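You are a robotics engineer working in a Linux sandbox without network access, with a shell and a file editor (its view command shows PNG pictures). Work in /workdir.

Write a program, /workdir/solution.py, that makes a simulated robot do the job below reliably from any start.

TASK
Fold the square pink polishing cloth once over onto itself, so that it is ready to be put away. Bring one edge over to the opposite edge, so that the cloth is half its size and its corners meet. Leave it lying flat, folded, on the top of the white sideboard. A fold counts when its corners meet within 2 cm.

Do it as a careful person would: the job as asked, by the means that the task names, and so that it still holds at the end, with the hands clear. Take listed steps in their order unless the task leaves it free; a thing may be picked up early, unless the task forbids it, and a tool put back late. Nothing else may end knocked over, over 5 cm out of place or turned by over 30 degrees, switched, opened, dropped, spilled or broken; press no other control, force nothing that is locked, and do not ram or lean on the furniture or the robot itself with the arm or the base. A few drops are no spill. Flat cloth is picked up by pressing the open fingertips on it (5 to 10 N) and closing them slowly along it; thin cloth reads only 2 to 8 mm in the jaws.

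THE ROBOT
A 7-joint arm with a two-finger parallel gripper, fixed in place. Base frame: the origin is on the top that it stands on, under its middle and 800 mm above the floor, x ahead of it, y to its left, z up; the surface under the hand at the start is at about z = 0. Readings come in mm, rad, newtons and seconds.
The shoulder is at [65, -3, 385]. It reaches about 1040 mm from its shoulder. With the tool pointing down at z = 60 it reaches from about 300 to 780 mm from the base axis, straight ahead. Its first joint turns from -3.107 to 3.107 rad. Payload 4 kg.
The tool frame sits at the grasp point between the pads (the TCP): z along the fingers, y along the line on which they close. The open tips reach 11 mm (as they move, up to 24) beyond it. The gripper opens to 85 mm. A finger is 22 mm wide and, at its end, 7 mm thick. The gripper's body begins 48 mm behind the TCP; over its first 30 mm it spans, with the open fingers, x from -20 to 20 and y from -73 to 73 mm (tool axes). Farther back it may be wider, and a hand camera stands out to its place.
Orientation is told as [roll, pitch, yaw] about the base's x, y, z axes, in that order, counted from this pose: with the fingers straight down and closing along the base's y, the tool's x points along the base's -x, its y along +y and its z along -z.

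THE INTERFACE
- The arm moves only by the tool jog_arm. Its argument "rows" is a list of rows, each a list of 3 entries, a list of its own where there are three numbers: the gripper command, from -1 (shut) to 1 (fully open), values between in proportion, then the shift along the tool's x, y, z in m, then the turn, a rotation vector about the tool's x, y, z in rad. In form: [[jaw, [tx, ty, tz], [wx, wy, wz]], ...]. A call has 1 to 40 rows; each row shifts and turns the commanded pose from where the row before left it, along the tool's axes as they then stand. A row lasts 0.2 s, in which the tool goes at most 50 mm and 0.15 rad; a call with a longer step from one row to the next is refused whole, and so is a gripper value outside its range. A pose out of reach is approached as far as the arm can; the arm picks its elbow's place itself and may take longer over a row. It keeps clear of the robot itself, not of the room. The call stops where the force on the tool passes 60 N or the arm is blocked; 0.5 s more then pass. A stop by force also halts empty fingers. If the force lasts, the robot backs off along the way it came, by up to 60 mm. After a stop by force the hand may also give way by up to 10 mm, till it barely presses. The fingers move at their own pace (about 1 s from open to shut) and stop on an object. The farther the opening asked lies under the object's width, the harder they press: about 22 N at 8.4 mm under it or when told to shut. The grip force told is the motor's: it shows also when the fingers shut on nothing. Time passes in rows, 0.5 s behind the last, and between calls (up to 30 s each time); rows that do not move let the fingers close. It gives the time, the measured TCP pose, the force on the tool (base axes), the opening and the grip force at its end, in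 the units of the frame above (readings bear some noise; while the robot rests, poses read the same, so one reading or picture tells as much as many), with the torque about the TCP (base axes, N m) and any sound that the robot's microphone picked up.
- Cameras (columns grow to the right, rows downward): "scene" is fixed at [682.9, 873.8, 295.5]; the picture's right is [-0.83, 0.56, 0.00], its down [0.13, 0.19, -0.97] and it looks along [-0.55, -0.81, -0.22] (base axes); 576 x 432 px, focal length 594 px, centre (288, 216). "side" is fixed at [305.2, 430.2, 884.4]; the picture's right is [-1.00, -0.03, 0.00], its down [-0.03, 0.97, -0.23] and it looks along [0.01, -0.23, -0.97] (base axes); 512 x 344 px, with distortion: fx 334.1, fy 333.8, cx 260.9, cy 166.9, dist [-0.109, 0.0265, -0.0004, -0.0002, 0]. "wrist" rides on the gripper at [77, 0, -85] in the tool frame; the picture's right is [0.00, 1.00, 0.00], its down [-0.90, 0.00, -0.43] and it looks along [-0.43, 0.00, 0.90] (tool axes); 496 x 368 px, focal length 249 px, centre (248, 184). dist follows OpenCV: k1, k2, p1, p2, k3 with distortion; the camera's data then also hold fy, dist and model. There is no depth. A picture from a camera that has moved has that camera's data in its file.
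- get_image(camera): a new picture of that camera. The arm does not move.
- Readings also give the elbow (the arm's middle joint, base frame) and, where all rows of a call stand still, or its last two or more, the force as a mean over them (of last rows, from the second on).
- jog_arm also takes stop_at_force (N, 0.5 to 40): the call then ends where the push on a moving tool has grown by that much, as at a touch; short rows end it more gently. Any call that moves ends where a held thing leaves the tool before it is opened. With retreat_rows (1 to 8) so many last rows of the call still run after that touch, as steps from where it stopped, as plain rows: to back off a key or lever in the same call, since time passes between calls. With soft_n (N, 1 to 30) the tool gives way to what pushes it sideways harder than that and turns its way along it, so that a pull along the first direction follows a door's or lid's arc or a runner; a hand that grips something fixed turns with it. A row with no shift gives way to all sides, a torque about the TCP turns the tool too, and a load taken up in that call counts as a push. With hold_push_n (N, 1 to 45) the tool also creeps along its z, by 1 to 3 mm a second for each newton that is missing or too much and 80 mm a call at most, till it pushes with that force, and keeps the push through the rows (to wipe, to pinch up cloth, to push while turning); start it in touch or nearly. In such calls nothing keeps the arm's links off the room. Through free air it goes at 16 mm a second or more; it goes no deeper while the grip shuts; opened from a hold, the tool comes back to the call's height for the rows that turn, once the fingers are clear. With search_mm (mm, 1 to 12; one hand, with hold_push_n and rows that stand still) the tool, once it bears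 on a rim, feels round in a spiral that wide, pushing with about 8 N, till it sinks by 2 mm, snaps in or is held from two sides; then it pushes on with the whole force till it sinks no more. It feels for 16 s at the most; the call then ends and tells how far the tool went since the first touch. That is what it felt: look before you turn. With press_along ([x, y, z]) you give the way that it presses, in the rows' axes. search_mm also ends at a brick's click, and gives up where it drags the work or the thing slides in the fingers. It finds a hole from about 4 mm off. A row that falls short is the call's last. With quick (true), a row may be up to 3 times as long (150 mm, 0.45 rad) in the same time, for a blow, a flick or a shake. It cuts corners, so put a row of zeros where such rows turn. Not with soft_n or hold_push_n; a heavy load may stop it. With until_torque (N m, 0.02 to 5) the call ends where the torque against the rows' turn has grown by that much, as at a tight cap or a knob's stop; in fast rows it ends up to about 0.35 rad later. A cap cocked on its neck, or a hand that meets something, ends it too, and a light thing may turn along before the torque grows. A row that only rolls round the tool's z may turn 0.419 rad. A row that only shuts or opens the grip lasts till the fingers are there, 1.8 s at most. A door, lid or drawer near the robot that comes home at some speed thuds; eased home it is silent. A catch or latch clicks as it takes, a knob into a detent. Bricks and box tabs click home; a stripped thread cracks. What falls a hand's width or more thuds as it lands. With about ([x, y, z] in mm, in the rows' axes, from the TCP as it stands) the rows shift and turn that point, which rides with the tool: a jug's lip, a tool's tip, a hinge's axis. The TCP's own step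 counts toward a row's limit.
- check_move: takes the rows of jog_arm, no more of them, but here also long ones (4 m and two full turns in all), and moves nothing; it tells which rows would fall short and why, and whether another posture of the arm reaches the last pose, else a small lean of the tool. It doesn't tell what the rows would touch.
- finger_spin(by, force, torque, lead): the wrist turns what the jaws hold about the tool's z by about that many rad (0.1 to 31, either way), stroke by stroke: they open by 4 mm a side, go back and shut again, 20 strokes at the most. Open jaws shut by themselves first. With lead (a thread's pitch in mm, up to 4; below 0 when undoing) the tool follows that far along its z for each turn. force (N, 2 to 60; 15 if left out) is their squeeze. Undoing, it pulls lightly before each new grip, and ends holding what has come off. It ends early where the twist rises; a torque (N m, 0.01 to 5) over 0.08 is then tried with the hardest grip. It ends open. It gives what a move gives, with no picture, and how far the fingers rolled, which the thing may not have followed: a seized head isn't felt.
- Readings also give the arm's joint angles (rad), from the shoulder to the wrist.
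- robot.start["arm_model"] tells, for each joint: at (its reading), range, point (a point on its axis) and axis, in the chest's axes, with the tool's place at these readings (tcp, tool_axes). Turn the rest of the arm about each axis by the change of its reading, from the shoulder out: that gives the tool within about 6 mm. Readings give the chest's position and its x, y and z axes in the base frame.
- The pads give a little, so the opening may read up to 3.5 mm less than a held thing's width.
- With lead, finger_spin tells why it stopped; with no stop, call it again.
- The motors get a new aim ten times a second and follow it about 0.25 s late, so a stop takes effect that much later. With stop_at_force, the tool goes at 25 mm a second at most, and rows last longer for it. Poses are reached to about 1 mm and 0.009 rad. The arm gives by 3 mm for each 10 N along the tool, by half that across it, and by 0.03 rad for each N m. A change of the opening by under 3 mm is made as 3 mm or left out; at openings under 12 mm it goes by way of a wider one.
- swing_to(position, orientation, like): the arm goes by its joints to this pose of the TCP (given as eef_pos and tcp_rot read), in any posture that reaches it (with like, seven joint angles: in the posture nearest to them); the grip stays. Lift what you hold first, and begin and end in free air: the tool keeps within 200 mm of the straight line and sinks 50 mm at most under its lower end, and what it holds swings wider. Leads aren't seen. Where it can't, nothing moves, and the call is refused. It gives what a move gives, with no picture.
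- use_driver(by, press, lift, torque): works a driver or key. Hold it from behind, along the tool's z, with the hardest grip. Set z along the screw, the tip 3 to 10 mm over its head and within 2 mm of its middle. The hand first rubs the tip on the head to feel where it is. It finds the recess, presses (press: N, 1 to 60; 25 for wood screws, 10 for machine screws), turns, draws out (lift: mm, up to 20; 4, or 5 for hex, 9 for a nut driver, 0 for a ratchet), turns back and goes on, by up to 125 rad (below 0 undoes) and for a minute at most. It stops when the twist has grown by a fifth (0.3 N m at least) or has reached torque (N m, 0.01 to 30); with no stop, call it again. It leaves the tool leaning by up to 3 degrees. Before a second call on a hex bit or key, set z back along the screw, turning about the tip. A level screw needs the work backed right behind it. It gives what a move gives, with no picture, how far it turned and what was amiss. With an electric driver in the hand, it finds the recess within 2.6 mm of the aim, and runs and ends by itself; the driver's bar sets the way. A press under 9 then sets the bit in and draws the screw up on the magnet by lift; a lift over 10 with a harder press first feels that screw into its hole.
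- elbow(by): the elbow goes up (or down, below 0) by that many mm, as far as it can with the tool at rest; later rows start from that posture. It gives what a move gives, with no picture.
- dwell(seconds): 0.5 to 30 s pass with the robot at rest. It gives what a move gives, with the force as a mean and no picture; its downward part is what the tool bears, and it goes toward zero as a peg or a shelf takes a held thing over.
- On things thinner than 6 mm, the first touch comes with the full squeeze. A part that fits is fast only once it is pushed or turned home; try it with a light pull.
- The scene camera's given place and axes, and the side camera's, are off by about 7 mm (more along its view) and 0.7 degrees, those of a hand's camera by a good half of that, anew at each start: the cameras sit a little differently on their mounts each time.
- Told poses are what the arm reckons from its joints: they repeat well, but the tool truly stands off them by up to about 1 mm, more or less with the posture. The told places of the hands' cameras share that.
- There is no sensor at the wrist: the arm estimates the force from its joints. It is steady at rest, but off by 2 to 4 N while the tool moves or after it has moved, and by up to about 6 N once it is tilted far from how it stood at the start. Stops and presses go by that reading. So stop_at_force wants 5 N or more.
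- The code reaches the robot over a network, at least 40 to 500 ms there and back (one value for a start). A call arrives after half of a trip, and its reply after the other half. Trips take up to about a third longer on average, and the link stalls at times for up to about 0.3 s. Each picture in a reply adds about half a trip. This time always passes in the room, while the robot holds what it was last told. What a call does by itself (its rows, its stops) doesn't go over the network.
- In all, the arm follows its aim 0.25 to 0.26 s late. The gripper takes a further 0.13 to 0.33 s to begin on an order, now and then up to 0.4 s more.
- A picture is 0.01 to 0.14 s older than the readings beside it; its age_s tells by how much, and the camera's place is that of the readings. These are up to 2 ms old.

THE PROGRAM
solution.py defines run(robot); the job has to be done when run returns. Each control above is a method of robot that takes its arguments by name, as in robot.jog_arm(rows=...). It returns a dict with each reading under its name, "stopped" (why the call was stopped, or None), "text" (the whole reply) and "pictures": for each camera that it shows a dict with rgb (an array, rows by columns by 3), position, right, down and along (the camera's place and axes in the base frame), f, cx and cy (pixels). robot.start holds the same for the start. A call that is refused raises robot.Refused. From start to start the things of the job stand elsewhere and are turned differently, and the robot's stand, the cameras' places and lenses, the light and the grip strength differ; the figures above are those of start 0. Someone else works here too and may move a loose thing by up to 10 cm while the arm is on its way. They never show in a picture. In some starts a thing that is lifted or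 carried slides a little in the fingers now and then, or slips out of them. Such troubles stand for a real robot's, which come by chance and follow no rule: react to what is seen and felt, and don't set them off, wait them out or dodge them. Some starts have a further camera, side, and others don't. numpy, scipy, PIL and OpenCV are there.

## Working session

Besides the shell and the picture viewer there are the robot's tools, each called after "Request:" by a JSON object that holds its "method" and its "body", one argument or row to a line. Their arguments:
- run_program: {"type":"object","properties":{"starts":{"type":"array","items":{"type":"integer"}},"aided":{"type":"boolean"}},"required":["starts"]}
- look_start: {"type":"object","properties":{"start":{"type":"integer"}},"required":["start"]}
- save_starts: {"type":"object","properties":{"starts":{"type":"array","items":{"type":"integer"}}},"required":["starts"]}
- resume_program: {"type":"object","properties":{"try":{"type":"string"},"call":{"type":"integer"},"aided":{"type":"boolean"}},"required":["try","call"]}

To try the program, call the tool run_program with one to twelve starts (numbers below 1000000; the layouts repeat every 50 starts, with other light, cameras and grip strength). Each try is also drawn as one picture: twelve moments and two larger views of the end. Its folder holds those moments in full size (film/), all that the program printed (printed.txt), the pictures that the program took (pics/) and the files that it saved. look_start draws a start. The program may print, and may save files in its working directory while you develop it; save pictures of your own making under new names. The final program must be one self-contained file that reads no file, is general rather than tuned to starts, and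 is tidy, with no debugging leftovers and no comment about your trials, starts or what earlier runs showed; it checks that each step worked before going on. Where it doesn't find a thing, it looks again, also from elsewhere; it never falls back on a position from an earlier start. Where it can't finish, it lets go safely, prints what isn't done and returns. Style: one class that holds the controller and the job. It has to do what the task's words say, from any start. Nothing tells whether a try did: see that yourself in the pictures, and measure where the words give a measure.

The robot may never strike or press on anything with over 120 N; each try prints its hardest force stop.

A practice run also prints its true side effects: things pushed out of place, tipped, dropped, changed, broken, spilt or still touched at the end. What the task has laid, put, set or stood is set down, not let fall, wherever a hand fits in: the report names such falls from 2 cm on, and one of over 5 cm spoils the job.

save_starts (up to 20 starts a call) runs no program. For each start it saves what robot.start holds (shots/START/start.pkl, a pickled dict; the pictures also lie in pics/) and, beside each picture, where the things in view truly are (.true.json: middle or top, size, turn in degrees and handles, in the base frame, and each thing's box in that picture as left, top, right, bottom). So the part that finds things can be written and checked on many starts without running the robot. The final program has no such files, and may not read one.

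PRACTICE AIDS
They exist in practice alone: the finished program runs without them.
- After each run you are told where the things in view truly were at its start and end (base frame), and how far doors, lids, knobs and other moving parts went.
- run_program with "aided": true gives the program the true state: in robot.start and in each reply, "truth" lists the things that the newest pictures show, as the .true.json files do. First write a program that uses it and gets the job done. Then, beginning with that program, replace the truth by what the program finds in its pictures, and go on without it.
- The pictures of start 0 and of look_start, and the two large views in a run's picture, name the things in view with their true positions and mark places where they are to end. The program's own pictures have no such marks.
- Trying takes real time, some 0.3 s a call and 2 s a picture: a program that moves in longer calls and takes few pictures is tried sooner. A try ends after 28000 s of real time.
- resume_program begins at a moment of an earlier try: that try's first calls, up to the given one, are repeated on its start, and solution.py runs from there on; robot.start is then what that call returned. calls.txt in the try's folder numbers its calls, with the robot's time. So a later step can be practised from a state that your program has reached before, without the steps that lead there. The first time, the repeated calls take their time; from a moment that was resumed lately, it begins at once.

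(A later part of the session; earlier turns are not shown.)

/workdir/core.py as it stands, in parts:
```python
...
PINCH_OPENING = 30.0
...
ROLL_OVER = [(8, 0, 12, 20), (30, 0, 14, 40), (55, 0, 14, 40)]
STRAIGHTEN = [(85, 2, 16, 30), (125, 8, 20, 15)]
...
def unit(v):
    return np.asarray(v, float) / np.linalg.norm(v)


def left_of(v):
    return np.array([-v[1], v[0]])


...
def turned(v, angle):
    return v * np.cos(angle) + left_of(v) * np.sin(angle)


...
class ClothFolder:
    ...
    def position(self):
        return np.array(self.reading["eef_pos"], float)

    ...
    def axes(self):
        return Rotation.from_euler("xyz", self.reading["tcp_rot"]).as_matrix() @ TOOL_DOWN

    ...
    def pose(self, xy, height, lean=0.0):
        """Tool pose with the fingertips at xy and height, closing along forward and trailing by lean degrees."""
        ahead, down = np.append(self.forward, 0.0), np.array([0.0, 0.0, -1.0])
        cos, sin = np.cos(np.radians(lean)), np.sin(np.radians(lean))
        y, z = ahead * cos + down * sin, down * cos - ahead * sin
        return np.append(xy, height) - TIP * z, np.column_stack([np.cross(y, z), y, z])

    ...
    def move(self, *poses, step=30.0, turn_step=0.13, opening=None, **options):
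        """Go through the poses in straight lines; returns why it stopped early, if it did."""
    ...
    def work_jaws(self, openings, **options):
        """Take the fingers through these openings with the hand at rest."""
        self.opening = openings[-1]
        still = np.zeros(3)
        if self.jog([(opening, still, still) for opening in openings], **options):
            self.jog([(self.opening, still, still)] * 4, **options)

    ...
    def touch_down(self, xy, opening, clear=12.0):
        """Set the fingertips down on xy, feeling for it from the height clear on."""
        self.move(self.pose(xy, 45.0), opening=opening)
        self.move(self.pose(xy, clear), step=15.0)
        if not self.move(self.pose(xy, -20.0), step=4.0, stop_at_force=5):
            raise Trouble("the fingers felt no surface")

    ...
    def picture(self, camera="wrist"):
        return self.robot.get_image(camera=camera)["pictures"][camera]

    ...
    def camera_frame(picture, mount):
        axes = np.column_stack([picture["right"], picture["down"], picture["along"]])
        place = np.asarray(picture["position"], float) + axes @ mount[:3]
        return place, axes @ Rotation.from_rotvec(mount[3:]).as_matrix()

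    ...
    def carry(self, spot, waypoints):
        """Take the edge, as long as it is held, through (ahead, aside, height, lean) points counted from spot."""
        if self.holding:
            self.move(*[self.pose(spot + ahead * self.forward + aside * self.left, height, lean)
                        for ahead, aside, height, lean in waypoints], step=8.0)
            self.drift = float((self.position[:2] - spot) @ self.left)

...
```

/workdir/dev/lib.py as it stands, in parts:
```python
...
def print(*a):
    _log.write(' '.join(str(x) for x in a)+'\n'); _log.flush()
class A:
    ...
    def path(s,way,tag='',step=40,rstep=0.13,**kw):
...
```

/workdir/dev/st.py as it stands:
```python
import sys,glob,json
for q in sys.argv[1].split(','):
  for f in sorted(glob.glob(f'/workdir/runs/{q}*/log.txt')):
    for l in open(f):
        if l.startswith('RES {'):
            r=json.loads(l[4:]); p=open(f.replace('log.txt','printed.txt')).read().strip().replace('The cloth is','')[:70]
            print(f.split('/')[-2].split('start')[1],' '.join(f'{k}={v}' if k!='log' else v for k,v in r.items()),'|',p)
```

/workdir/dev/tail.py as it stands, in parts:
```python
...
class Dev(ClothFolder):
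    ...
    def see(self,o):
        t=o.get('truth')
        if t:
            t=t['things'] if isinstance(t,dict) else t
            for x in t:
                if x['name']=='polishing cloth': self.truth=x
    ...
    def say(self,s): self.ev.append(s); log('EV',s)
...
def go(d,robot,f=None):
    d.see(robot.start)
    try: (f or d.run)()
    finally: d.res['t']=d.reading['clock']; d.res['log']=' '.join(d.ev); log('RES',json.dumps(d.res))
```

```bash
cd /workdir && cp core.py solution.py; python3 dev/st.py 057,058,059
```

```text
27 ev=-82 t=44.5 w1.7 [[-9,-82,12],[-9,123,20]] [[2,-67,15],[-3,115,26]] [[5,-62,8],[2,103,26]] [[58,-52,3],[41,97,18]] | 
27 ev=-82 t=40.7 w1.7 [[-8,-92,24],[-1,125,32]] | Traceback (most recent call last):
  File "<frozen runpy>", line 203, 
27 ev=-98 t=45.9 w1.7 [[-24,-97,1],[-23,129,1]] [[-30,-96,1],[-30,125,1]] [[-23,-77,13],[13,126,37]] [[-7,-70,30],[76,125,2]] [[41,-20,14],[132,133,3]] | 
```

```bash
cd /workdir && cat > dev/h3.py <<'E'
def run(robot):
    d=Dev(robot); d.forward=unit(d.axes[:2,1]); d.opening=0.0; spot=d.position[:2]-np.array([0.7,0.7]); u=d.forward.copy(); v=left_of(u)
    def shot(n):
        for c in ('scene','side'):
            p=d.picture(c); pl,ax=d.camera_frame(p,np.zeros(6)); s=(np.append(spot-30*v,10)-pl)@ax; x,y=(p['f']*s[:2]/s[2]+[p['cx'],p['cy']]).astype(int)
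            im=np.pad(np.asarray(p['rgb']),((100,100),(100,100),(0,0)))[y+50:y+150,x+30:x+170,::-1]
            cv2.imwrite(f'z_{c}_{n}.png',cv2.resize(im,None,fx=3,fy=3,interpolation=cv2.INTER_CUBIC))
    def f():
        shot(0); d.move(d.pose(spot+8*u,12,20),step=8); shot(1); d.move(d.pose(spot+30*u,14,40),step=8); shot(2)
    go(d,robot,f)
E
cat core.py dev/tail.py dev/h3.py > solution.py
```

```text
(no output)
```

Request:
{"method": "resume_program", "body": {
  "try": "052_start27",
  "call": 12
}}

```text
start 27: the program ran to its end; ended at 41 s after 8 calls; force stops 0; side effects: polish cloth is still touched; picture: runs/060_start27/film.png
truly, at the start (base frame, mm): polishing cloth middle [439.0, 309.0, 1.0], its own corners [[431.0, 484.0, 1.0], [268.0, 309.0, 1.0], [443.0, 143.0, 1.0], [606.0, 317.0, 1.0]], 100% lying open; sideboard top top [406.0, 301.0, 0.0], turned -135.0 degrees
truly, at the end (base frame, mm): polishing cloth middle [432.0, 303.0, 3.0], its own corners [[424.0, 474.0, 1.0], [278.0, 308.0, 35.0], [421.0, 150.0, 13.0], [597.0, 305.0, 1.0]], 90% lying open; sideboard top top [406.0, 301.0, 0.0], turned -135.0 degrees; top sideboard drawer middle [359.0, 348.0, -170.0], slid to 0.0 (shut 0.0, open 308.0)
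truly, parts that move: top sideboard drawer slides from 0 (shut) to 308 (open) mm: 0 at the start, 0 to 0 on the way, 0 at the end; middle sideboard drawer slides from 0 (shut) to 308 (open) mm: 0 at the start, 0 to 0 on the way, 0 at the end
```

Request:
{"method": "resume_program", "body": {
  "try": "053_start27",
  "call": 12
}}

```text
start 27: the program ran to its end; ended at 41 s after 8 calls; force stops 0; side effects: polish cloth is still touched; picture: runs/061_start27/film.png
truly, at the start (base frame, mm): polishing cloth middle [439.0, 309.0, 1.0], its own corners [[431.0, 484.0, 1.0], [268.0, 309.0, 1.0], [443.0, 143.0, 1.0], [606.0, 317.0, 1.0]], 100% lying open; sideboard top top [406.0, 301.0, 0.0], turned -135.0 degrees
truly, at the end (base frame, mm): polishing cloth middle [432.0, 302.0, 3.0], its own corners [[421.0, 474.0, 1.0], [274.0, 304.0, 34.0], [446.0, 155.0, 38.0], [598.0, 309.0, 1.0]], 91% lying open; sideboard top top [406.0, 301.0, 0.0], turned -135.0 degrees; top sideboard drawer middle [359.0, 348.0, -170.0], slid to 0.0 (shut 0.0, open 308.0)
truly, parts that move: top sideboard drawer slides from 0 (shut) to 308 (open) mm: 0 at the start, 0 to 0 on the way, 0 at the end; middle sideboard drawer slides from 0 (shut) to 308 (open) mm: 0 at the start, 0 to 0 on the way, 0 at the end
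```

```bash
cd /workdir && cp core.py solution.py; python3 - <<'E'
import cv2,numpy as np
cv2.imwrite('pics/m.png',np.vstack([np.hstack([cv2.imread(f'runs/{r}_start27/z_scene_{n}.png') for n in range(3)]) for r in ('060','061')]))
E
```

```text
(no output)
```

View /workdir/pics/m.png

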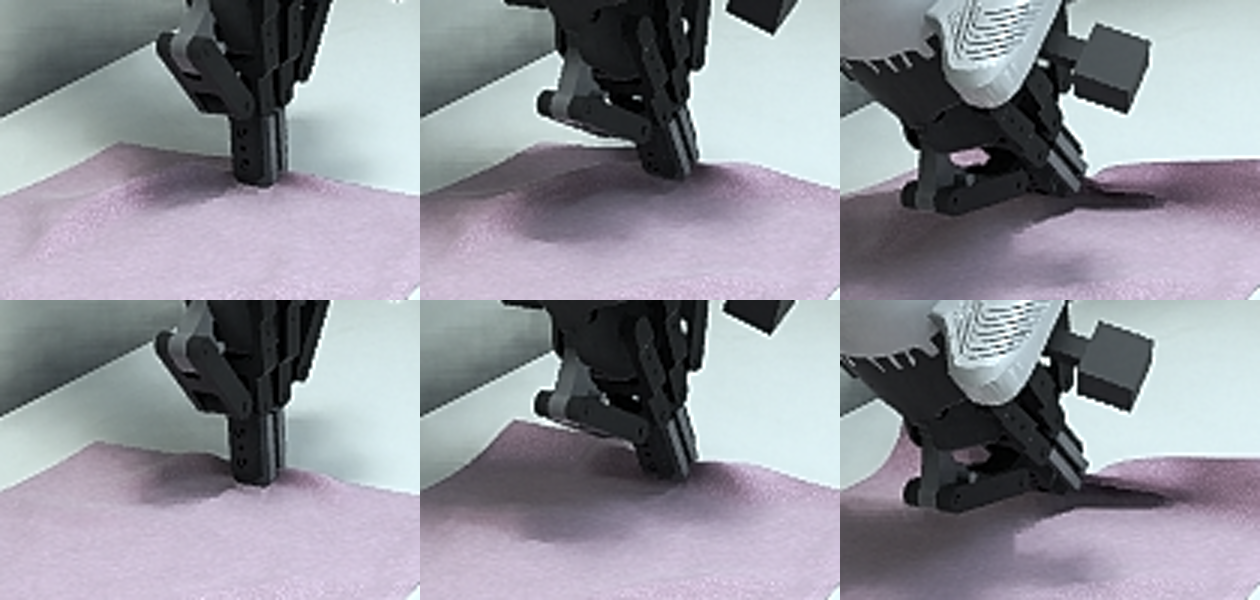

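```bash
cd /workdir && cat > dev/h4.py <<'E'
def run(robot):
    import os
    r=np.random.default_rng(int.from_bytes(os.urandom(4),'little'))
    d=Dev(robot); d.see(robot.get_image(camera='wrist')); C=np.array(d.truth['own_corners'])[:,:2]
    u=d.forward=unit(left_of(C[2]-C[1])); u=d.forward=u if u@[1,1]>0 else -u; u=d.forward=turned(unit([0.69215,0.72175]),r.normal(0,.004)); v=left_of(u); m=(C[1]+C[2])/2-7.5*u
    b=r.uniform(*BR); a=r.uniform(*AR); spot=m+(b-PINCH_OPENING/2)*u+a*v
    def show():
        d.see(robot.get_image(camera='wrist')); C=np.array(d.truth['own_corners'])[[2,1]]; B=np.array([u,v]).T
        d.say(str(np.column_stack([(C[:,:2]-spot)@B,C[:,2]]).round().astype(int).tolist()).replace(' ',''))
    def f():
        d.touch_down(spot,PINCH_OPENING); g=d.position[:2]; d.say('b%.1f a%.1f'%((g-m)@u+PINCH_OPENING/2,(g-m)@v))
        d.work_jaws([PINCH_OPENING]*3+list(np.linspace(PINCH_OPENING,0,8))+[0.0]*3,hold_push_n=6)
        d.carry(spot,[(8,0,12,20),(20,0,13,32)]); show(); d.carry(spot,ROLL_OVER[1:]); show(); d.carry(spot,STRAIGHTEN); show()
    go(d,robot,f)
E
(cat core.py dev/tail.py; echo "BR=(14,23.5); AR=(-14,-9)"; cat dev/h4.py) > solution.py
```

```text
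(no output)
```

Request:
{"method": "resume_program", "body": {
  "try": "053_start27",
  "call": 7,
  "aided": true
}}

```text
start 27: the program ran to its end; ended at 42 s after 11 calls; force stops 0; side effects: polish cloth is still touched; picture: runs/062_start27/film.png
truly, at the start (base frame, mm): polishing cloth middle [439.0, 309.0, 1.0], its own corners [[431.0, 484.0, 1.0], [268.0, 309.0, 1.0], [443.0, 143.0, 1.0], [606.0, 317.0, 1.0]], 100% lying open; sideboard top top [406.0, 301.0, 0.0], turned -135.0 degrees
truly, at the end (base frame, mm): polishing cloth middle [448.0, 321.0, 4.0], its own corners [[425.0, 476.0, 1.0], [360.0, 405.0, 2.0], [532.0, 260.0, 3.0], [598.0, 307.0, 1.0]], 69% lying open; sideboard top top [406.0, 301.0, 0.0], turned -135.0 degrees; top sideboard drawer middle [359.0, 348.0, -170.0], slid to 0.0 (shut 0.0, open 308.0)
truly, parts that move: bottom right findings cabinet drawer slides from 0 (shut) to 125 (open) mm: 0 at the start, 0 to 0 on the way, 0 at the end; top sideboard drawer slides from 0 (shut) to 308 (open) mm: 0 at the start, 0 to 0 on the way, 0 at the end; middle sideboard drawer slides from 0 (shut) to 308 (open) mm: 0 at the start, 0 to 0 on the way, 0 at the end
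```

Request:
{"method": "resume_program", "body": {
  "try": "053_start27",
  "call": 7,
  "aided": true
}}

```text
start 27: the program ran to its end; ended at 44 s after 11 calls; force stops 0; side effects: polish cloth is still touched; picture: runs/063_start27/film.png
truly, at the start (base frame, mm): polishing cloth middle [439.0, 309.0, 1.0], its own corners [[431.0, 484.0, 1.0], [268.0, 309.0, 1.0], [443.0, 143.0, 1.0], [606.0, 317.0, 1.0]], 100% lying open; sideboard top top [406.0, 301.0, 0.0], turned -135.0 degrees
truly, at the end (base frame, mm): polishing cloth middle [447.0, 320.0, 4.0], its own corners [[423.0, 474.0, 1.0], [358.0, 403.0, 2.0], [534.0, 263.0, 3.0], [598.0, 308.0, 1.0]], 69% lying open; sideboard top top [406.0, 301.0, 0.0], turned -135.0 degrees; top sideboard drawer middle [359.0, 348.0, -170.0], slid to 0.0 (shut 0.0, open 308.0)
truly, parts that move: top sideboard drawer slides from 0 (shut) to 308 (open) mm: 0 at the start, 0 to 0 on the way, 0 at the end; middle sideboard drawer slides from 0 (shut) to 308 (open) mm: 0 at the start, 0 to 0 on the way, 0 at the end
```

Request:
{"method": "resume_program", "body": {
  "try": "053_start27",
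  "call": 7,
  "aided": true
}}

```text
start 27: the program ran to its end; ended at 43 s after 11 calls; force stops 0; side effects: polish cloth is still touched; picture: runs/064_start27/film.png
truly, at the start (base frame, mm): polishing cloth middle [439.0, 309.0, 1.0], its own corners [[431.0, 484.0, 1.0], [268.0, 309.0, 1.0], [443.0, 143.0, 1.0], [606.0, 317.0, 1.0]], 100% lying open; sideboard top top [406.0, 301.0, 0.0], turned -135.0 degrees
truly, at the end (base frame, mm): polishing cloth middle [443.0, 313.0, 6.0], its own corners [[418.0, 472.0, 1.0], [338.0, 273.0, 32.0], [510.0, 240.0, 35.0], [593.0, 305.0, 1.0]], 70% lying open; sideboard top top [406.0, 301.0, 0.0], turned -135.0 degrees; top sideboard drawer middle [359.0, 348.0, -170.0], slid to 0.0 (shut 0.0, open 308.0)
truly, parts that move: top sideboard drawer slides from 0 (shut) to 308 (open) mm: 0 at the start, 0 to 0 on the way, 0 at the end; middle sideboard drawer slides from 0 (shut) to 308 (open) mm: 0 at the start, 0 to 0 on the way, 0 at the end
```

Request:
{"method": "resume_program", "body": {
  "try": "053_start27",
  "call": 7,
  "aided": true
}}

```text
start 27: the program ran to its end; ended at 43 s after 11 calls; force stops 0; side effects: polish cloth is still touched; picture: runs/065_start27/film.png
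truly, at the start (base frame, mm): polishing cloth middle [439.0, 309.0, 1.0], its own corners [[431.0, 484.0, 1.0], [268.0, 309.0, 1.0], [443.0, 143.0, 1.0], [606.0, 317.0, 1.0]], 100% lying open; sideboard top top [406.0, 301.0, 0.0], turned -135.0 degrees
truly, at the end (base frame, mm): polishing cloth middle [448.0, 320.0, 4.0], its own corners [[424.0, 474.0, 1.0], [362.0, 406.0, 2.0], [534.0, 263.0, 3.0], [598.0, 307.0, 1.0]], 68% lying open; sideboard top top [406.0, 301.0, 0.0], turned -135.0 degrees; top sideboard drawer middle [359.0, 348.0, -170.0], slid to 0.0 (shut 0.0, open 308.0)
truly, parts that move: top sideboard drawer slides from 0 (shut) to 308 (open) mm: 0 at the start, 0 to 0 on the way, 0 at the end; middle sideboard drawer slides from 0 (shut) to 308 (open) mm: 0 at the start, 0 to 0 on the way, 0 at the end
```

Request:
{"method": "resume_program", "body": {
  "try": "053_start27",
  "call": 7,
  "aided": true
}}

```text
start 27: the program ran to its end; ended at 48 s after 11 calls; force stops 0; side effects: polish cloth is still touched; picture: runs/066_start27/film.png
truly, at the start (base frame, mm): polishing cloth middle [439.0, 309.0, 1.0], its own corners [[431.0, 484.0, 1.0], [268.0, 309.0, 1.0], [443.0, 143.0, 1.0], [606.0, 317.0, 1.0]], 100% lying open; sideboard top top [406.0, 301.0, 0.0], turned -135.0 degrees
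truly, at the end (base frame, mm): polishing cloth middle [446.0, 318.0, 4.0], its own corners [[423.0, 473.0, 1.0], [355.0, 400.0, 2.0], [532.0, 262.0, 3.0], [597.0, 306.0, 1.0]], 69% lying open; sideboard top top [406.0, 301.0, 0.0], turned -135.0 degrees; top sideboard drawer middle [359.0, 348.0, -170.0], slid to 0.0 (shut 0.0, open 308.0)
truly, parts that move: top sideboard drawer slides from 0 (shut) to 308 (open) mm: 0 at the start, 0 to 0 on the way, 0 at the end; middle sideboard drawer slides from 0 (shut) to 308 (open) mm: 0 at the start, 0 to 0 on the way, 0 at the end
```

Request:
{"method": "resume_program", "body": {
  "try": "053_start27",
  "call": 7,
  "aided": true
}}

```text
start 27: the program ran to its end; ended at 48 s after 11 calls; force stops 0; side effects: polish cloth is still touched; picture: runs/067_start27/film.png
truly, at the start (base frame, mm): polishing cloth middle [439.0, 309.0, 1.0], its own corners [[431.0, 484.0, 1.0], [268.0, 309.0, 1.0], [443.0, 143.0, 1.0], [606.0, 317.0, 1.0]], 100% lying open; sideboard top top [406.0, 301.0, 0.0], turned -135.0 degrees
truly, at the end (base frame, mm): polishing cloth middle [447.0, 319.0, 4.0], its own corners [[423.0, 474.0, 1.0], [358.0, 403.0, 2.0], [532.0, 261.0, 3.0], [598.0, 307.0, 1.0]], 69% lying open; sideboard top top [406.0, 301.0, 0.0], turned -135.0 degrees; top sideboard drawer middle [359.0, 348.0, -170.0], slid to 0.0 (shut 0.0, open 308.0)
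truly, parts that move: top sideboard drawer slides from 0 (shut) to 308 (open) mm: 0 at the start, 0 to 0 on the way, 0 at the end; middle sideboard drawer slides from 0 (shut) to 308 (open) mm: 0 at the start, 0 to 0 on the way, 0 at the end
```

Request:
{"method": "resume_program", "body": {
  "try": "053_start27",
  "call": 7,
  "aided": true
}}

```text
start 27: the program ran to its end; ended at 37 s after 8 calls; force stops 0; side effects: polish cloth is still touched; picture: runs/068_start27/film.png
truly, at the start (base frame, mm): polishing cloth middle [439.0, 309.0, 1.0], its own corners [[431.0, 484.0, 1.0], [268.0, 309.0, 1.0], [443.0, 143.0, 1.0], [606.0, 317.0, 1.0]], 100% lying open; sideboard top top [406.0, 301.0, 0.0], turned -135.0 degrees
truly, at the end (base frame, mm): polishing cloth middle [429.0, 299.0, 1.0], its own corners [[423.0, 473.0, 1.0], [261.0, 297.0, 1.0], [425.0, 138.0, 1.0], [596.0, 305.0, 1.0]], 99% lying open; sideboard top top [406.0, 301.0, 0.0], turned -135.0 degrees; top sideboard drawer middle [359.0, 348.0, -170.0], slid to 0.0 (shut 0.0, open 308.0)
truly, parts that move: top sideboard drawer slides from 0 (shut) to 308 (open) mm: 0 at the start, 0 to 0 on the way, 0 at the end
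```

Request:
{"method": "resume_program", "body": {
  "try": "053_start27",
  "call": 7,
  "aided": true
}}

```text
start 27: the program ran to its end; ended at 52 s after 11 calls; force stops 0; side effects: polish cloth is still touched; picture: runs/069_start27/film.png
truly, at the start (base frame, mm): polishing cloth middle [439.0, 309.0, 1.0], its own corners [[431.0, 484.0, 1.0], [268.0, 309.0, 1.0], [443.0, 143.0, 1.0], [606.0, 317.0, 1.0]], 100% lying open; sideboard top top [406.0, 301.0, 0.0], turned -135.0 degrees
truly, at the end (base frame, mm): polishing cloth middle [448.0, 321.0, 4.0], its own corners [[423.0, 476.0, 1.0], [358.0, 405.0, 2.0], [534.0, 265.0, 3.0], [598.0, 308.0, 1.0]], 69% lying open; sideboard top top [406.0, 301.0, 0.0], turned -135.0 degrees; top sideboard drawer middle [359.0, 348.0, -170.0], slid to 0.0 (shut 0.0, open 308.0)
truly, parts that move: top sideboard drawer slides from 0 (shut) to 308 (open) mm: 0 at the start, 0 to 0 on the way, 0 at the end; middle sideboard drawer slides from 0 (shut) to 308 (open) mm: 0 at the start, 0 to 0 on the way, 0 at the end
```

Request:
{"method": "resume_program", "body": {
  "try": "053_start27",
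  "call": 7,
  "aided": true
}}

```text
start 27: the program ran to its end; ended at 48 s after 11 calls; force stops 0; side effects: polish cloth is still touched; picture: runs/070_start27/film.png
truly, at the start (base frame, mm): polishing cloth middle [439.0, 309.0, 1.0], its own corners [[431.0, 484.0, 1.0], [268.0, 309.0, 1.0], [443.0, 143.0, 1.0], [606.0, 317.0, 1.0]], 100% lying open; sideboard top top [406.0, 301.0, 0.0], turned -135.0 degrees
truly, at the end (base frame, mm): polishing cloth middle [448.0, 320.0, 4.0], its own corners [[425.0, 476.0, 1.0], [358.0, 403.0, 3.0], [532.0, 262.0, 3.0], [599.0, 308.0, 1.0]], 69% lying open; sideboard top top [406.0, 301.0, 0.0], turned -135.0 degrees; top sideboard drawer middle [359.0, 348.0, -170.0], slid to 0.0 (shut 0.0, open 308.0)
truly, parts that move: top sideboard drawer slides from 0 (shut) to 308 (open) mm: 0 at the start, 0 to 0 on the way, 0 at the end; middle sideboard drawer slides from 0 (shut) to 308 (open) mm: 0 at the start, 0 to 0 on the way, 0 at the end
```

Request:
{"method": "resume_program", "body": {
  "try": "053_start27",
  "call": 7,
  "aided": true
}}

```text
start 27: the program ran to its end; ended at 47 s after 11 calls; force stops 0; side effects: polish cloth is still touched; picture: runs/071_start27/film.png
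truly, at the start (base frame, mm): polishing cloth middle [439.0, 309.0, 1.0], its own corners [[431.0, 484.0, 1.0], [268.0, 309.0, 1.0], [443.0, 143.0, 1.0], [606.0, 317.0, 1.0]], 100% lying open; sideboard top top [406.0, 301.0, 0.0], turned -135.0 degrees
truly, at the end (base frame, mm): polishing cloth middle [447.0, 321.0, 4.0], its own corners [[421.0, 475.0, 1.0], [361.0, 405.0, 2.0], [534.0, 264.0, 3.0], [597.0, 309.0, 1.0]], 69% lying open; sideboard top top [406.0, 301.0, 0.0], turned -135.0 degrees; top sideboard drawer middle [359.0, 348.0, -170.0], slid to 0.0 (shut 0.0, open 308.0)
truly, parts that move: top sideboard drawer slides from 0 (shut) to 308 (open) mm: 0 at the start, 0 to 0 on the way, 0 at the end; middle sideboard drawer slides from 0 (shut) to 308 (open) mm: 0 at the start, 0 to 0 on the way, 0 at the end
```

Request:
{"method": "resume_program", "body": {
  "try": "053_start27",
  "call": 7,
  "aided": true
}}

```text
start 27: the program ran to its end; ended at 43 s after 11 calls; force stops 0; side effects: polish cloth is still touched; picture: runs/072_start27/film.png
truly, at the start (base frame, mm): polishing cloth middle [439.0, 309.0, 1.0], its own corners [[431.0, 484.0, 1.0], [268.0, 309.0, 1.0], [443.0, 143.0, 1.0], [606.0, 317.0, 1.0]], 100% lying open; sideboard top top [406.0, 301.0, 0.0], turned -135.0 degrees
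truly, at the end (base frame, mm): polishing cloth middle [448.0, 320.0, 4.0], its own corners [[426.0, 475.0, 1.0], [360.0, 403.0, 3.0], [533.0, 262.0, 3.0], [599.0, 306.0, 1.0]], 69% lying open; sideboard top top [406.0, 301.0, 0.0], turned -135.0 degrees; top sideboard drawer middle [359.0, 348.0, -170.0], slid to 0.0 (shut 0.0, open 308.0)
truly, parts that move: top sideboard drawer slides from 0 (shut) to 308 (open) mm: 0 at the start, 0 to 0 on the way, 0 at the end; middle sideboard drawer slides from 0 (shut) to 308 (open) mm: 0 at the start, 0 to 0 on the way, 0 at the end
```

Request:
{"method": "resume_program", "body": {
  "try": "053_start27",
  "call": 7,
  "aided": true
}}

```text
start 27: the program ran to its end; ended at 47 s after 11 calls; force stops 0; side effects: polish cloth is still touched; picture: runs/073_start27/film.png
truly, at the start (base frame, mm): polishing cloth middle [439.0, 309.0, 1.0], its own corners [[431.0, 484.0, 1.0], [268.0, 309.0, 1.0], [443.0, 143.0, 1.0], [606.0, 317.0, 1.0]], 100% lying open; sideboard top top [406.0, 301.0, 0.0], turned -135.0 degrees
truly, at the end (base frame, mm): polishing cloth middle [448.0, 321.0, 4.0], its own corners [[424.0, 475.0, 1.0], [361.0, 405.0, 2.0], [534.0, 263.0, 3.0], [598.0, 308.0, 1.0]], 69% lying open; sideboard top top [406.0, 301.0, 0.0], turned -135.0 degrees; top sideboard drawer middle [359.0, 348.0, -170.0], slid to 0.0 (shut 0.0, open 308.0)
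truly, parts that move: top sideboard drawer slides from 0 (shut) to 308 (open) mm: 0 at the start, 0 to 0 on the way, 0 at the end; middle sideboard drawer slides from 0 (shut) to 308 (open) mm: 0 at the start, 0 to 0 on the way, 0 at the end
```

```bash
cd /workdir && cp solution.py dev/cur.py; cp core.py solution.py; python3 dev/st.py 06,07 | grep ' b[0-9]' | cut -d' ' -f4- | sort
```

```text
b16.0 a-11.2 w0.0 [[-8,-100,1],[-7,128,1]] [[-8,-100,1],[-7,128,1]] [[-8,-100,1],[-7,128,1]] | 
b17.1 a-11.5 w1.7 [[-11,-95,1],[-12,114,1]] [[-3,-80,1],[-5,91,8]] [[122,-90,36],[28,57,31]] | 
b19.5 a-11.6 w1.7 [[-2,-104,27],[-6,126,21]] [[78,-101,4],[74,125,2]] [[151,-90,3],[129,132,2]] | 
b20.7 a-11.6 w1.7 [[-3,-104,25],[-6,126,23]] [[78,-101,4],[75,126,2]] [[150,-92,3],[132,132,2]] | 
b21.8 a-14.0 w1.7 [[-1,-101,28],[-7,129,21]] [[75,-99,4],[74,128,2]] [[147,-90,3],[132,134,2]] | 
b22.0 a-11.7 w1.7 [[-3,-103,28],[-9,126,20]] [[77,-102,4],[72,124,2]] [[150,-91,3],[130,133,2]] | 
b22.3 a-10.1 w2.1 [[-5,-105,25],[-7,124,25]] [[77,-103,4],[71,123,2]] [[151,-93,3],[134,129,2]] | 
b22.6 a-9.4 w2.1 [[-5,-106,25],[-8,124,23]] [[73,-105,5],[75,122,2]] [[149,-93,3],[132,130,3]] | 
b22.8 a-11.7 w1.7 [[-3,-103,26],[-8,126,23]] [[75,-102,4],[73,124,2]] [[150,-91,3],[130,132,3]] | 
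b23.1 a-14.1 w1.7 [[-3,-99,29],[-8,129,19]] [[73,-100,9],[75,127,2]] [[148,-88,3],[129,135,3]] | 
b23.6 a-10.8 w2.7 [[-7,-103,23],[-6,125,26]] [[73,-103,4],[73,124,2]] [[151,-91,3],[130,133,2]] | 
b23.9 a-9.2 w1.7 [[-8,-104,22],[-9,123,23]] [[75,-105,4],[74,122,2]] [[150,-94,3],[134,129,2]] | 
```

```bash
cd /workdir && cat > dev/h5.py <<'E'
def run(robot):
    import os
    V=[(6,8),(6,8),(4,8),(9,8),(6,4),(6,11),(5,6),(8,6)]
    k=len([x for x in os.listdir('/workdir/runs')])%len(V) if os.path.isdir('/workdir/runs') else int.from_bytes(os.urandom(1),'little')%len(V)
    push,n=V[k]
    d=Dev(robot); u=d.forward=unit([0.69258,0.72134]); v=left_of(u); spot=np.array([363.21,217.22]); d.opening=30.
    def show():
        d.see(robot.get_image(camera='wrist')); C=np.array(d.truth['own_corners'])[[2,1]]; B=np.array([u,v]).T
        d.say(str(np.column_stack([(C[:,:2]-spot)@B,C[:,2]]).round().astype(int).tolist()).replace(' ',''))
    def f():
        d.say('push%d n%d '%(push,n)+str(d.reading['eef_pos'])+str(d.reading['force']))
        d.work_jaws([PINCH_OPENING]*3+list(np.linspace(PINCH_OPENING,0,n))+[0.0]*3,hold_push_n=push); d.say(str(d.reading['eef_pos'])+str(d.reading['force']))
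        d.carry(spot,[(8,0,12,20),(20,0,13,32)]); show(); d.carry(spot,ROLL_OVER[1:]); show()
    go(d,robot,f)
E
cat core.py dev/tail.py dev/h5.py > solution.py
```

```text
(no output)
```

Request:
{"method": "resume_program", "body": {
  "try": "052_start27",
  "call": 11,
  "aided": true
}}

```text
start 27: the program ran to its end; ended at 40 s after 5 calls; force stops 0; side effects: polish cloth is still touched; picture: runs/074_start27/film.png
truly, at the start (base frame, mm): polishing cloth middle [439.0, 309.0, 1.0], its own corners [[431.0, 484.0, 1.0], [268.0, 309.0, 1.0], [443.0, 143.0, 1.0], [606.0, 317.0, 1.0]], 100% lying open; sideboard top top [406.0, 301.0, 0.0], turned -135.0 degrees
truly, at the end (base frame, mm): polishing cloth middle [436.0, 306.0, 3.0], its own corners [[423.0, 475.0, 1.0], [324.0, 357.0, 2.0], [488.0, 201.0, 4.0], [598.0, 308.0, 1.0]], 84% lying open; sideboard top top [406.0, 301.0, 0.0], turned -135.0 degrees; top sideboard drawer middle [359.0, 348.0, -170.0], slid to 0.0 (shut 0.0, open 308.0); middle sideboard drawer middle [359.0, 348.0, -406.0], slid to 0.0 (shut 0.0, open 308.0)
truly, parts that move: bottom right findings cabinet drawer slides from 0 (shut) to 125 (open) mm: 0 at the start, 0 to 0 on the way, 0 at the end; top sideboard drawer slides from 0 (shut) to 308 (open) mm: 0 at the start, 0 to 0 on the way, 0 at the end; middle sideboard drawer slides from 0 (shut) to 308 (open) mm: 0 at the start, 0 to 0 on the way, 0 at the end
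```

Request:
{"method": "resume_program", "body": {
  "try": "052_start27",
  "call": 11,
  "aided": true
}}

```text
start 27: the program ran to its end; ended at 40 s after 5 calls; force stops 0; side effects: polish cloth is still touched; picture: runs/075_start27/film.png
truly, at the start (base frame, mm): polishing cloth middle [439.0, 309.0, 1.0], its own corners [[431.0, 484.0, 1.0], [268.0, 309.0, 1.0], [443.0, 143.0, 1.0], [606.0, 317.0, 1.0]], 100% lying open; sideboard top top [406.0, 301.0, 0.0], turned -135.0 degrees
truly, at the end (base frame, mm): polishing cloth middle [435.0, 307.0, 3.0], its own corners [[426.0, 476.0, 1.0], [328.0, 359.0, 2.0], [425.0, 168.0, 36.0], [597.0, 305.0, 1.0]], 84% lying open; sideboard top top [406.0, 301.0, 0.0], turned -135.0 degrees; top sideboard drawer middle [359.0, 348.0, -170.0], slid to 0.0 (shut 0.0, open 308.0); middle sideboard drawer middle [359.0, 348.0, -406.0], slid to 0.0 (shut 0.0, open 308.0)
truly, parts that move: top sideboard drawer slides from 0 (shut) to 308 (open) mm: 0 at the start, 0 to 0 on the way, 0 at the end; middle sideboard drawer slides from 0 (shut) to 308 (open) mm: 0 at the start, 0 to 0 on the way, 0 at the end
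```

Request:
{"method": "resume_program", "body": {
  "try": "052_start27",
  "call": 11,
  "aided": true
}}

```text
start 27: the program ran to its end; ended at 40 s after 5 calls; force stops 0; side effects: polish cloth is still touched; picture: runs/076_start27/film.png
truly, at the start (base frame, mm): polishing cloth middle [439.0, 309.0, 1.0], its own corners [[431.0, 484.0, 1.0], [268.0, 309.0, 1.0], [443.0, 143.0, 1.0], [606.0, 317.0, 1.0]], 100% lying open; sideboard top top [406.0, 301.0, 0.0], turned -135.0 degrees
truly, at the end (base frame, mm): polishing cloth middle [435.0, 307.0, 3.0], its own corners [[426.0, 476.0, 1.0], [326.0, 358.0, 2.0], [425.0, 168.0, 37.0], [597.0, 305.0, 1.0]], 84% lying open; sideboard top top [406.0, 301.0, 0.0], turned -135.0 degrees; top sideboard drawer middle [359.0, 348.0, -170.0], slid to 0.0 (shut 0.0, open 308.0); middle sideboard drawer middle [359.0, 348.0, -406.0], slid to 0.0 (shut 0.0, open 308.0)
truly, parts that move: top sideboard drawer slides from 0 (shut) to 308 (open) mm: 0 at the start, 0 to 0 on the way, 0 at the end; middle sideboard drawer slides from 0 (shut) to 308 (open) mm: 0 at the start, 0 to 0 on the way, 0 at the end
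```

Request:
{"method": "resume_program", "body": {
  "try": "052_start27",
  "call": 11,
  "aided": true
}}

```text
start 27: the program ran to its end; ended at 42 s after 5 calls; force stops 0; side effects: polish cloth is still touched; picture: runs/077_start27/film.png
truly, at the start (base frame, mm): polishing cloth middle [439.0, 309.0, 1.0], its own corners [[431.0, 484.0, 1.0], [268.0, 309.0, 1.0], [443.0, 143.0, 1.0], [606.0, 317.0, 1.0]], 100% lying open; sideboard top top [406.0, 301.0, 0.0], turned -135.0 degrees
truly, at the end (base frame, mm): polishing cloth middle [435.0, 305.0, 4.0], its own corners [[423.0, 473.0, 1.0], [323.0, 353.0, 2.0], [461.0, 195.0, 52.0], [596.0, 304.0, 1.0]], 80% lying open; sideboard top top [406.0, 301.0, 0.0], turned -135.0 degrees; top sideboard drawer middle [359.0, 348.0, -170.0], slid to 0.0 (shut 0.0, open 308.0); middle sideboard drawer middle [359.0, 348.0, -406.0], slid to 0.0 (shut 0.0, open 308.0)
truly, parts that move: top sideboard drawer slides from 0 (shut) to 308 (open) mm: 0 at the start, 0 to 0 on the way, 0 at the end; middle sideboard drawer slides from 0 (shut) to 308 (open) mm: 0 at the start, 0 to 0 on the way, 0 at the end
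```

Request:
{"method": "resume_program", "body": {
  "try": "052_start27",
  "call": 11,
  "aided": true
}}

```text
start 27: the program ran to its end; ended at 41 s after 5 calls; force stops 0; side effects: polish cloth is still touched; picture: runs/078_start27/film.png
truly, at the start (base frame, mm): polishing cloth middle [439.0, 309.0, 1.0], its own corners [[431.0, 484.0, 1.0], [268.0, 309.0, 1.0], [443.0, 143.0, 1.0], [606.0, 317.0, 1.0]], 100% lying open; sideboard top top [406.0, 301.0, 0.0], turned -135.0 degrees
truly, at the end (base frame, mm): polishing cloth middle [435.0, 305.0, 4.0], its own corners [[426.0, 475.0, 1.0], [291.0, 281.0, 1.0], [406.0, 180.0, 1.0], [598.0, 305.0, 1.0]], 86% lying open; sideboard top top [406.0, 301.0, 0.0], turned -135.0 degrees; top sideboard drawer middle [359.0, 348.0, -170.0], slid to 0.0 (shut 0.0, open 308.0); middle sideboard drawer middle [359.0, 348.0, -406.0], slid to 0.0 (shut 0.0, open 308.0)
truly, parts that move: top sideboard drawer slides from 0 (shut) to 308 (open) mm: 0 at the start, 0 to 0 on the way, 0 at the end; middle sideboard drawer slides from 0 (shut) to 308 (open) mm: 0 at the start, 0 to 0 on the way, 0 at the end
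```

Request:
{"method": "resume_program", "body": {
  "try": "052_start27",
  "call": 11,
  "aided": true
}}

```text
start 27: the program ran to its end; ended at 44 s after 5 calls; force stops 0; side effects: polish cloth is still touched; picture: runs/079_start27/film.png
truly, at the start (base frame, mm): polishing cloth middle [439.0, 309.0, 1.0], its own corners [[431.0, 484.0, 1.0], [268.0, 309.0, 1.0], [443.0, 143.0, 1.0], [606.0, 317.0, 1.0]], 100% lying open; sideboard top top [406.0, 301.0, 0.0], turned -135.0 degrees
truly, at the end (base frame, mm): polishing cloth middle [435.0, 305.0, 4.0], its own corners [[423.0, 473.0, 1.0], [319.0, 351.0, 2.0], [466.0, 193.0, 44.0], [596.0, 304.0, 1.0]], 81% lying open; sideboard top top [406.0, 301.0, 0.0], turned -135.0 degrees; top sideboard drawer middle [359.0, 348.0, -170.0], slid to 0.0 (shut 0.0, open 308.0); middle sideboard drawer middle [359.0, 348.0, -406.0], slid to 0.0 (shut 0.0, open 308.0)
truly, parts that move: top sideboard drawer slides from 0 (shut) to 308 (open) mm: 0 at the start, 0 to 0 on the way, 0 at the end; middle sideboard drawer slides from 0 (shut) to 308 (open) mm: 0 at the start, 0 to 0 on the way, 0 at the end
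```

Request:
{"method": "resume_program", "body": {
  "try": "052_start27",
  "call": 11,
  "aided": true
}}

```text
start 27: the program ran to its end; ended at 41 s after 5 calls; force stops 0; side effects: polish cloth is still touched; picture: runs/080_start27/film.png
truly, at the start (base frame, mm): polishing cloth middle [439.0, 309.0, 1.0], its own corners [[431.0, 484.0, 1.0], [268.0, 309.0, 1.0], [443.0, 143.0, 1.0], [606.0, 317.0, 1.0]], 100% lying open; sideboard top top [406.0, 301.0, 0.0], turned -135.0 degrees
truly, at the end (base frame, mm): polishing cloth middle [434.0, 306.0, 3.0], its own corners [[423.0, 474.0, 1.0], [326.0, 358.0, 2.0], [421.0, 167.0, 30.0], [596.0, 306.0, 1.0]], 83% lying open; sideboard top top [406.0, 301.0, 0.0], turned -135.0 degrees; top sideboard drawer middle [359.0, 348.0, -170.0], slid to 0.0 (shut 0.0, open 308.0); middle sideboard drawer middle [359.0, 348.0, -406.0], slid to 0.0 (shut 0.0, open 308.0)
truly, parts that move: top sideboard drawer slides from 0 (shut) to 308 (open) mm: 0 at the start, 0 to 0 on the way, 0 at the end; middle sideboard drawer slides from 0 (shut) to 308 (open) mm: 0 at the start, 0 to 0 on the way, 0 at the end
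```

Request:
{"method": "resume_program", "body": {
  "try": "052_start27",
  "call": 11,
  "aided": true
}}

```text
start 27: the program ran to its end; ended at 40 s after 5 calls; force stops 0; side effects: polish cloth is still touched; picture: runs/081_start27/film.png
truly, at the start (base frame, mm): polishing cloth middle [439.0, 309.0, 1.0], its own corners [[431.0, 484.0, 1.0], [268.0, 309.0, 1.0], [443.0, 143.0, 1.0], [606.0, 317.0, 1.0]], 100% lying open; sideboard top top [406.0, 301.0, 0.0], turned -135.0 degrees
truly, at the end (base frame, mm): polishing cloth middle [434.0, 306.0, 3.0], its own corners [[423.0, 474.0, 1.0], [323.0, 356.0, 2.0], [406.0, 176.0, 1.0], [596.0, 304.0, 1.0]], 83% lying open; sideboard top top [406.0, 301.0, 0.0], turned -135.0 degrees; top sideboard drawer middle [359.0, 348.0, -170.0], slid to 0.0 (shut 0.0, open 308.0); middle sideboard drawer middle [359.0, 348.0, -406.0], slid to 0.0 (shut 0.0, open 308.0)
truly, parts that move: top sideboard drawer slides from 0 (shut) to 308 (open) mm: 0 at the start, 0 to 0 on the way, 0 at the end; middle sideboard drawer slides from 0 (shut) to 308 (open) mm: 0 at the start, 0 to 0 on the way, 0 at the end
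```

```bash
cd /workdir && cp core.py solution.py; python3 dev/st.py 07,08 | grep ' push' | cut -d' ' -f4- | sort
```

```text
push4 n8 [363.6, 217.8, 24.7][-0.1, 1.0, 0.9] w1.7 [363.6, 217.8, 25.2][0.9, -0.1, 4.5] [[-9,-86,22],[-8,125,22]] [[45,-85,54],[70,123,2]] | 
push5 n6 [363.6, 217.8, 24.7][-0.1, 1.0, 0.9] w1.7 [364.1, 218.3, 25.0][1.3, 1.0, 4.1] [[-12,-80,1],[-7,125,24]] [[0,-59,1],[72,125,2]] | 
push6 n11 [363.6, 217.8, 24.7][-0.1, 1.0, 0.9] w1.7 [364.1, 218.3, 25.0][0.4, -0.8, 5.1] [[-11,-91,8],[-7,125,23]] [[4,-76,30],[76,124,2]] | 
push6 n4 [363.6, 217.8, 24.7][-0.1, 1.0, 0.9] w2.3 [364.5, 218.4, 25.0][1.2, 1.5, 5.4] [[-10,-90,19],[-8,125,21]] [[47,-89,48],[66,125,2]] | 
push6 n8 [363.6, 217.8, 24.7][-0.1, 1.0, 0.9] w1.7 [365.0, 218.7, 25.0][1.3, 0.3, 4.8] [[-12,-87,1],[-9,126,16]] [[7,-79,36],[78,124,2]] | 
push6 n8 [363.6, 217.8, 24.7][-0.1, 1.0, 0.9] w1.7 [365.0, 218.7, 25.0][1.3, 0.3, 4.8] [[-12,-87,1],[-9,126,16]] [[8,-78,37],[76,124,2]] | 
push8 n6 [363.4, 217.7, 24.4][-0.1, 1.0, 0.9] w1.7 [365.2, 218.8, 25.0][1.8, 1.3, 6.5] [[-1,-102,29],[-8,126,22]] [[75,-101,4],[73,126,2]] | 
push9 n8 [363.6, 217.8, 24.7][-0.1, 1.0, 0.9] w1.7 [365.6, 219.6, 24.9][1.2, 1.2, 9.1] [[-10,-80,1],[-10,120,1]] [[3,-57,1],[-4,96,1]] | 
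```

```bash
cd /workdir && python3 - <<'E'
import json,glob,numpy as np
rows=[]
for r in sorted(glob.glob('runs/05[123]*')):
    for f in sorted(glob.glob(r+'/pics/0[01]*wrist.json')):
        p=json.load(open(f))
        if p['position'][2]<115:
            R,D,A=(np.array(p[k]) for k in ('right','down','along'))
            rows.append((r[5:],'pitch %.4f'%R[2],'side %.4f'%(np.arctan2(-D[2],-A[2])-0.4438),'z %.1f'%p['position'][2])); break
for r in rows: print(*r)
E
```

```text
051_start500 pitch 0.0014 side -0.8936 z 109.0
051_start503 pitch 0.0009 side -0.8873 z 109.8
051_start507 pitch -0.0011 side -0.8894 z 109.4
051_start511 pitch 0.0005 side -0.8887 z 108.4
051_start514 pitch -0.0037 side -0.8869 z 109.8
051_start518 pitch 0.0004 side -0.8918 z 109.5
052_start20 pitch 0.0023 side -0.8930 z 109.1
052_start21 pitch 0.0027 side -0.8894 z 109.7
052_start22 pitch -0.0029 side -0.8895 z 109.3
052_start23 pitch 0.0005 side -0.8915 z 109.3
052_start24 pitch -0.0008 side -0.8902 z 109.3
052_start25 pitch -0.0012 side -0.8894 z 109.7
052_start26 pitch 0.0019 side -0.8882 z 109.4
052_start27 pitch 0.0026 side -0.8850 z 109.7
052_start28 pitch 0.0043 side -0.8905 z 109.6
052_start29 pitch -0.0023 side -0.8853 z 110.9
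052_start30 pitch -0.0023 side -0.8870 z 110.3
052_start31 pitch 0.0030 side -0.8846 z 109.8
053_start27 pitch 0.0044 side -0.8842 z 109.8
```

```bash
cd /workdir && sed -i 's/V=\[.*\]$/V=[(6,8),(4,8),(9,8),(5,6)]/' dev/h5.py && cat core.py dev/tail.py dev/h5.py > solution.py
```

```text
(no output)
```

Request:
{"method": "resume_program", "body": {
  "try": "053_start27",
  "call": 11,
  "aided": true
}}

```text
start 27: the program ran to its end; ended at 40 s after 5 calls; force stops 0; side effects: polish cloth is still touched; picture: runs/082_start27/film.png
truly, at the start (base frame, mm): polishing cloth middle [439.0, 309.0, 1.0], its own corners [[431.0, 484.0, 1.0], [268.0, 309.0, 1.0], [443.0, 143.0, 1.0], [606.0, 317.0, 1.0]], 100% lying open; sideboard top top [406.0, 301.0, 0.0], turned -135.0 degrees
truly, at the end (base frame, mm): polishing cloth middle [436.0, 306.0, 3.0], its own corners [[421.0, 474.0, 1.0], [326.0, 357.0, 2.0], [490.0, 201.0, 4.0], [597.0, 309.0, 1.0]], 83% lying open; sideboard top top [406.0, 301.0, 0.0], turned -135.0 degrees; top sideboard drawer middle [359.0, 348.0, -170.0], slid to 0.0 (shut 0.0, open 308.0); middle sideboard drawer middle [359.0, 348.0, -406.0], slid to 0.0 (shut 0.0, open 308.0)
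truly, parts that move: top sideboard drawer slides from 0 (shut) to 308 (open) mm: 0 at the start, 0 to 0 on the way, 0 at the end; middle sideboard drawer slides from 0 (shut) to 308 (open) mm: 0 at the start, 0 to 0 on the way, 0 at the end
```

Request:
{"method": "resume_program", "body": {
  "try": "053_start27",
  "call": 11,
  "aided": true
}}

```text
start 27: the program ran to its end; ended at 41 s after 5 calls; force stops 0; side effects: polish cloth is still touched; picture: runs/083_start27/film.png
truly, at the start (base frame, mm): polishing cloth middle [439.0, 309.0, 1.0], its own corners [[431.0, 484.0, 1.0], [268.0, 309.0, 1.0], [443.0, 143.0, 1.0], [606.0, 317.0, 1.0]], 100% lying open; sideboard top top [406.0, 301.0, 0.0], turned -135.0 degrees
truly, at the end (base frame, mm): polishing cloth middle [436.0, 306.0, 3.0], its own corners [[421.0, 474.0, 1.0], [325.0, 357.0, 2.0], [490.0, 200.0, 4.0], [598.0, 309.0, 1.0]], 84% lying open; sideboard top top [406.0, 301.0, 0.0], turned -135.0 degrees; top sideboard drawer middle [359.0, 348.0, -170.0], slid to 0.0 (shut 0.0, open 308.0); middle sideboard drawer middle [359.0, 348.0, -406.0], slid to 0.0 (shut 0.0, open 308.0)
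truly, parts that move: top sideboard drawer slides from 0 (shut) to 308 (open) mm: 0 at the start, 0 to 0 on the way, 0 at the end; middle sideboard drawer slides from 0 (shut) to 308 (open) mm: 0 at the start, 0 to 0 on the way, 0 at the end
```

Request:
{"method": "resume_program", "body": {
  "try": "053_start27",
  "call": 11,
  "aided": true
}}

```text
start 27: the program ran to its end; ended at 46 s after 5 calls; force stops 0; side effects: polish cloth is still touched; picture: runs/084_start27/film.png
truly, at the start (base frame, mm): polishing cloth middle [439.0, 309.0, 1.0], its own corners [[431.0, 484.0, 1.0], [268.0, 309.0, 1.0], [443.0, 143.0, 1.0], [606.0, 317.0, 1.0]], 100% lying open; sideboard top top [406.0, 301.0, 0.0], turned -135.0 degrees
truly, at the end (base frame, mm): polishing cloth middle [435.0, 305.0, 3.0], its own corners [[420.0, 474.0, 1.0], [324.0, 355.0, 2.0], [490.0, 201.0, 4.0], [597.0, 309.0, 1.0]], 83% lying open; sideboard top top [406.0, 301.0, 0.0], turned -135.0 degrees; top sideboard drawer middle [359.0, 348.0, -170.0], slid to 0.0 (shut 0.0, open 308.0); middle sideboard drawer middle [359.0, 348.0, -406.0], slid to 0.0 (shut 0.0, open 308.0)
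truly, parts that move: top sideboard drawer slides from 0 (shut) to 308 (open) mm: 0 at the start, 0 to 0 on the way, 0 at the end; middle sideboard drawer slides from 0 (shut) to 308 (open) mm: 0 at the start, 0 to 0 on the way, 0 at the end
```

Request:
{"method": "resume_program", "body": {
  "try": "053_start27",
  "call": 11,
  "aided": true
}}

```text
start 27: the program ran to its end; ended at 41 s after 5 calls; force stops 0; side effects: polish cloth is still touched; picture: runs/085_start27/film.png
truly, at the start (base frame, mm): polishing cloth middle [439.0, 309.0, 1.0], its own corners [[431.0, 484.0, 1.0], [268.0, 309.0, 1.0], [443.0, 143.0, 1.0], [606.0, 317.0, 1.0]], 100% lying open; sideboard top top [406.0, 301.0, 0.0], turned -135.0 degrees
truly, at the end (base frame, mm): polishing cloth middle [436.0, 306.0, 2.0], its own corners [[422.0, 475.0, 1.0], [325.0, 357.0, 2.0], [489.0, 199.0, 5.0], [598.0, 309.0, 1.0]], 84% lying open; sideboard top top [406.0, 301.0, 0.0], turned -135.0 degrees; top sideboard drawer middle [359.0, 348.0, -170.0], slid to 0.0 (shut 0.0, open 308.0); middle sideboard drawer middle [359.0, 348.0, -406.0], slid to 0.0 (shut 0.0, open 308.0)
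truly, parts that move: top sideboard drawer slides from 0 (shut) to 308 (open) mm: 0 at the start, 0 to 0 on the way, 0 at the end; middle sideboard drawer slides from 0 (shut) to 308 (open) mm: 0 at the start, 0 to 0 on the way, 0 at the end
```

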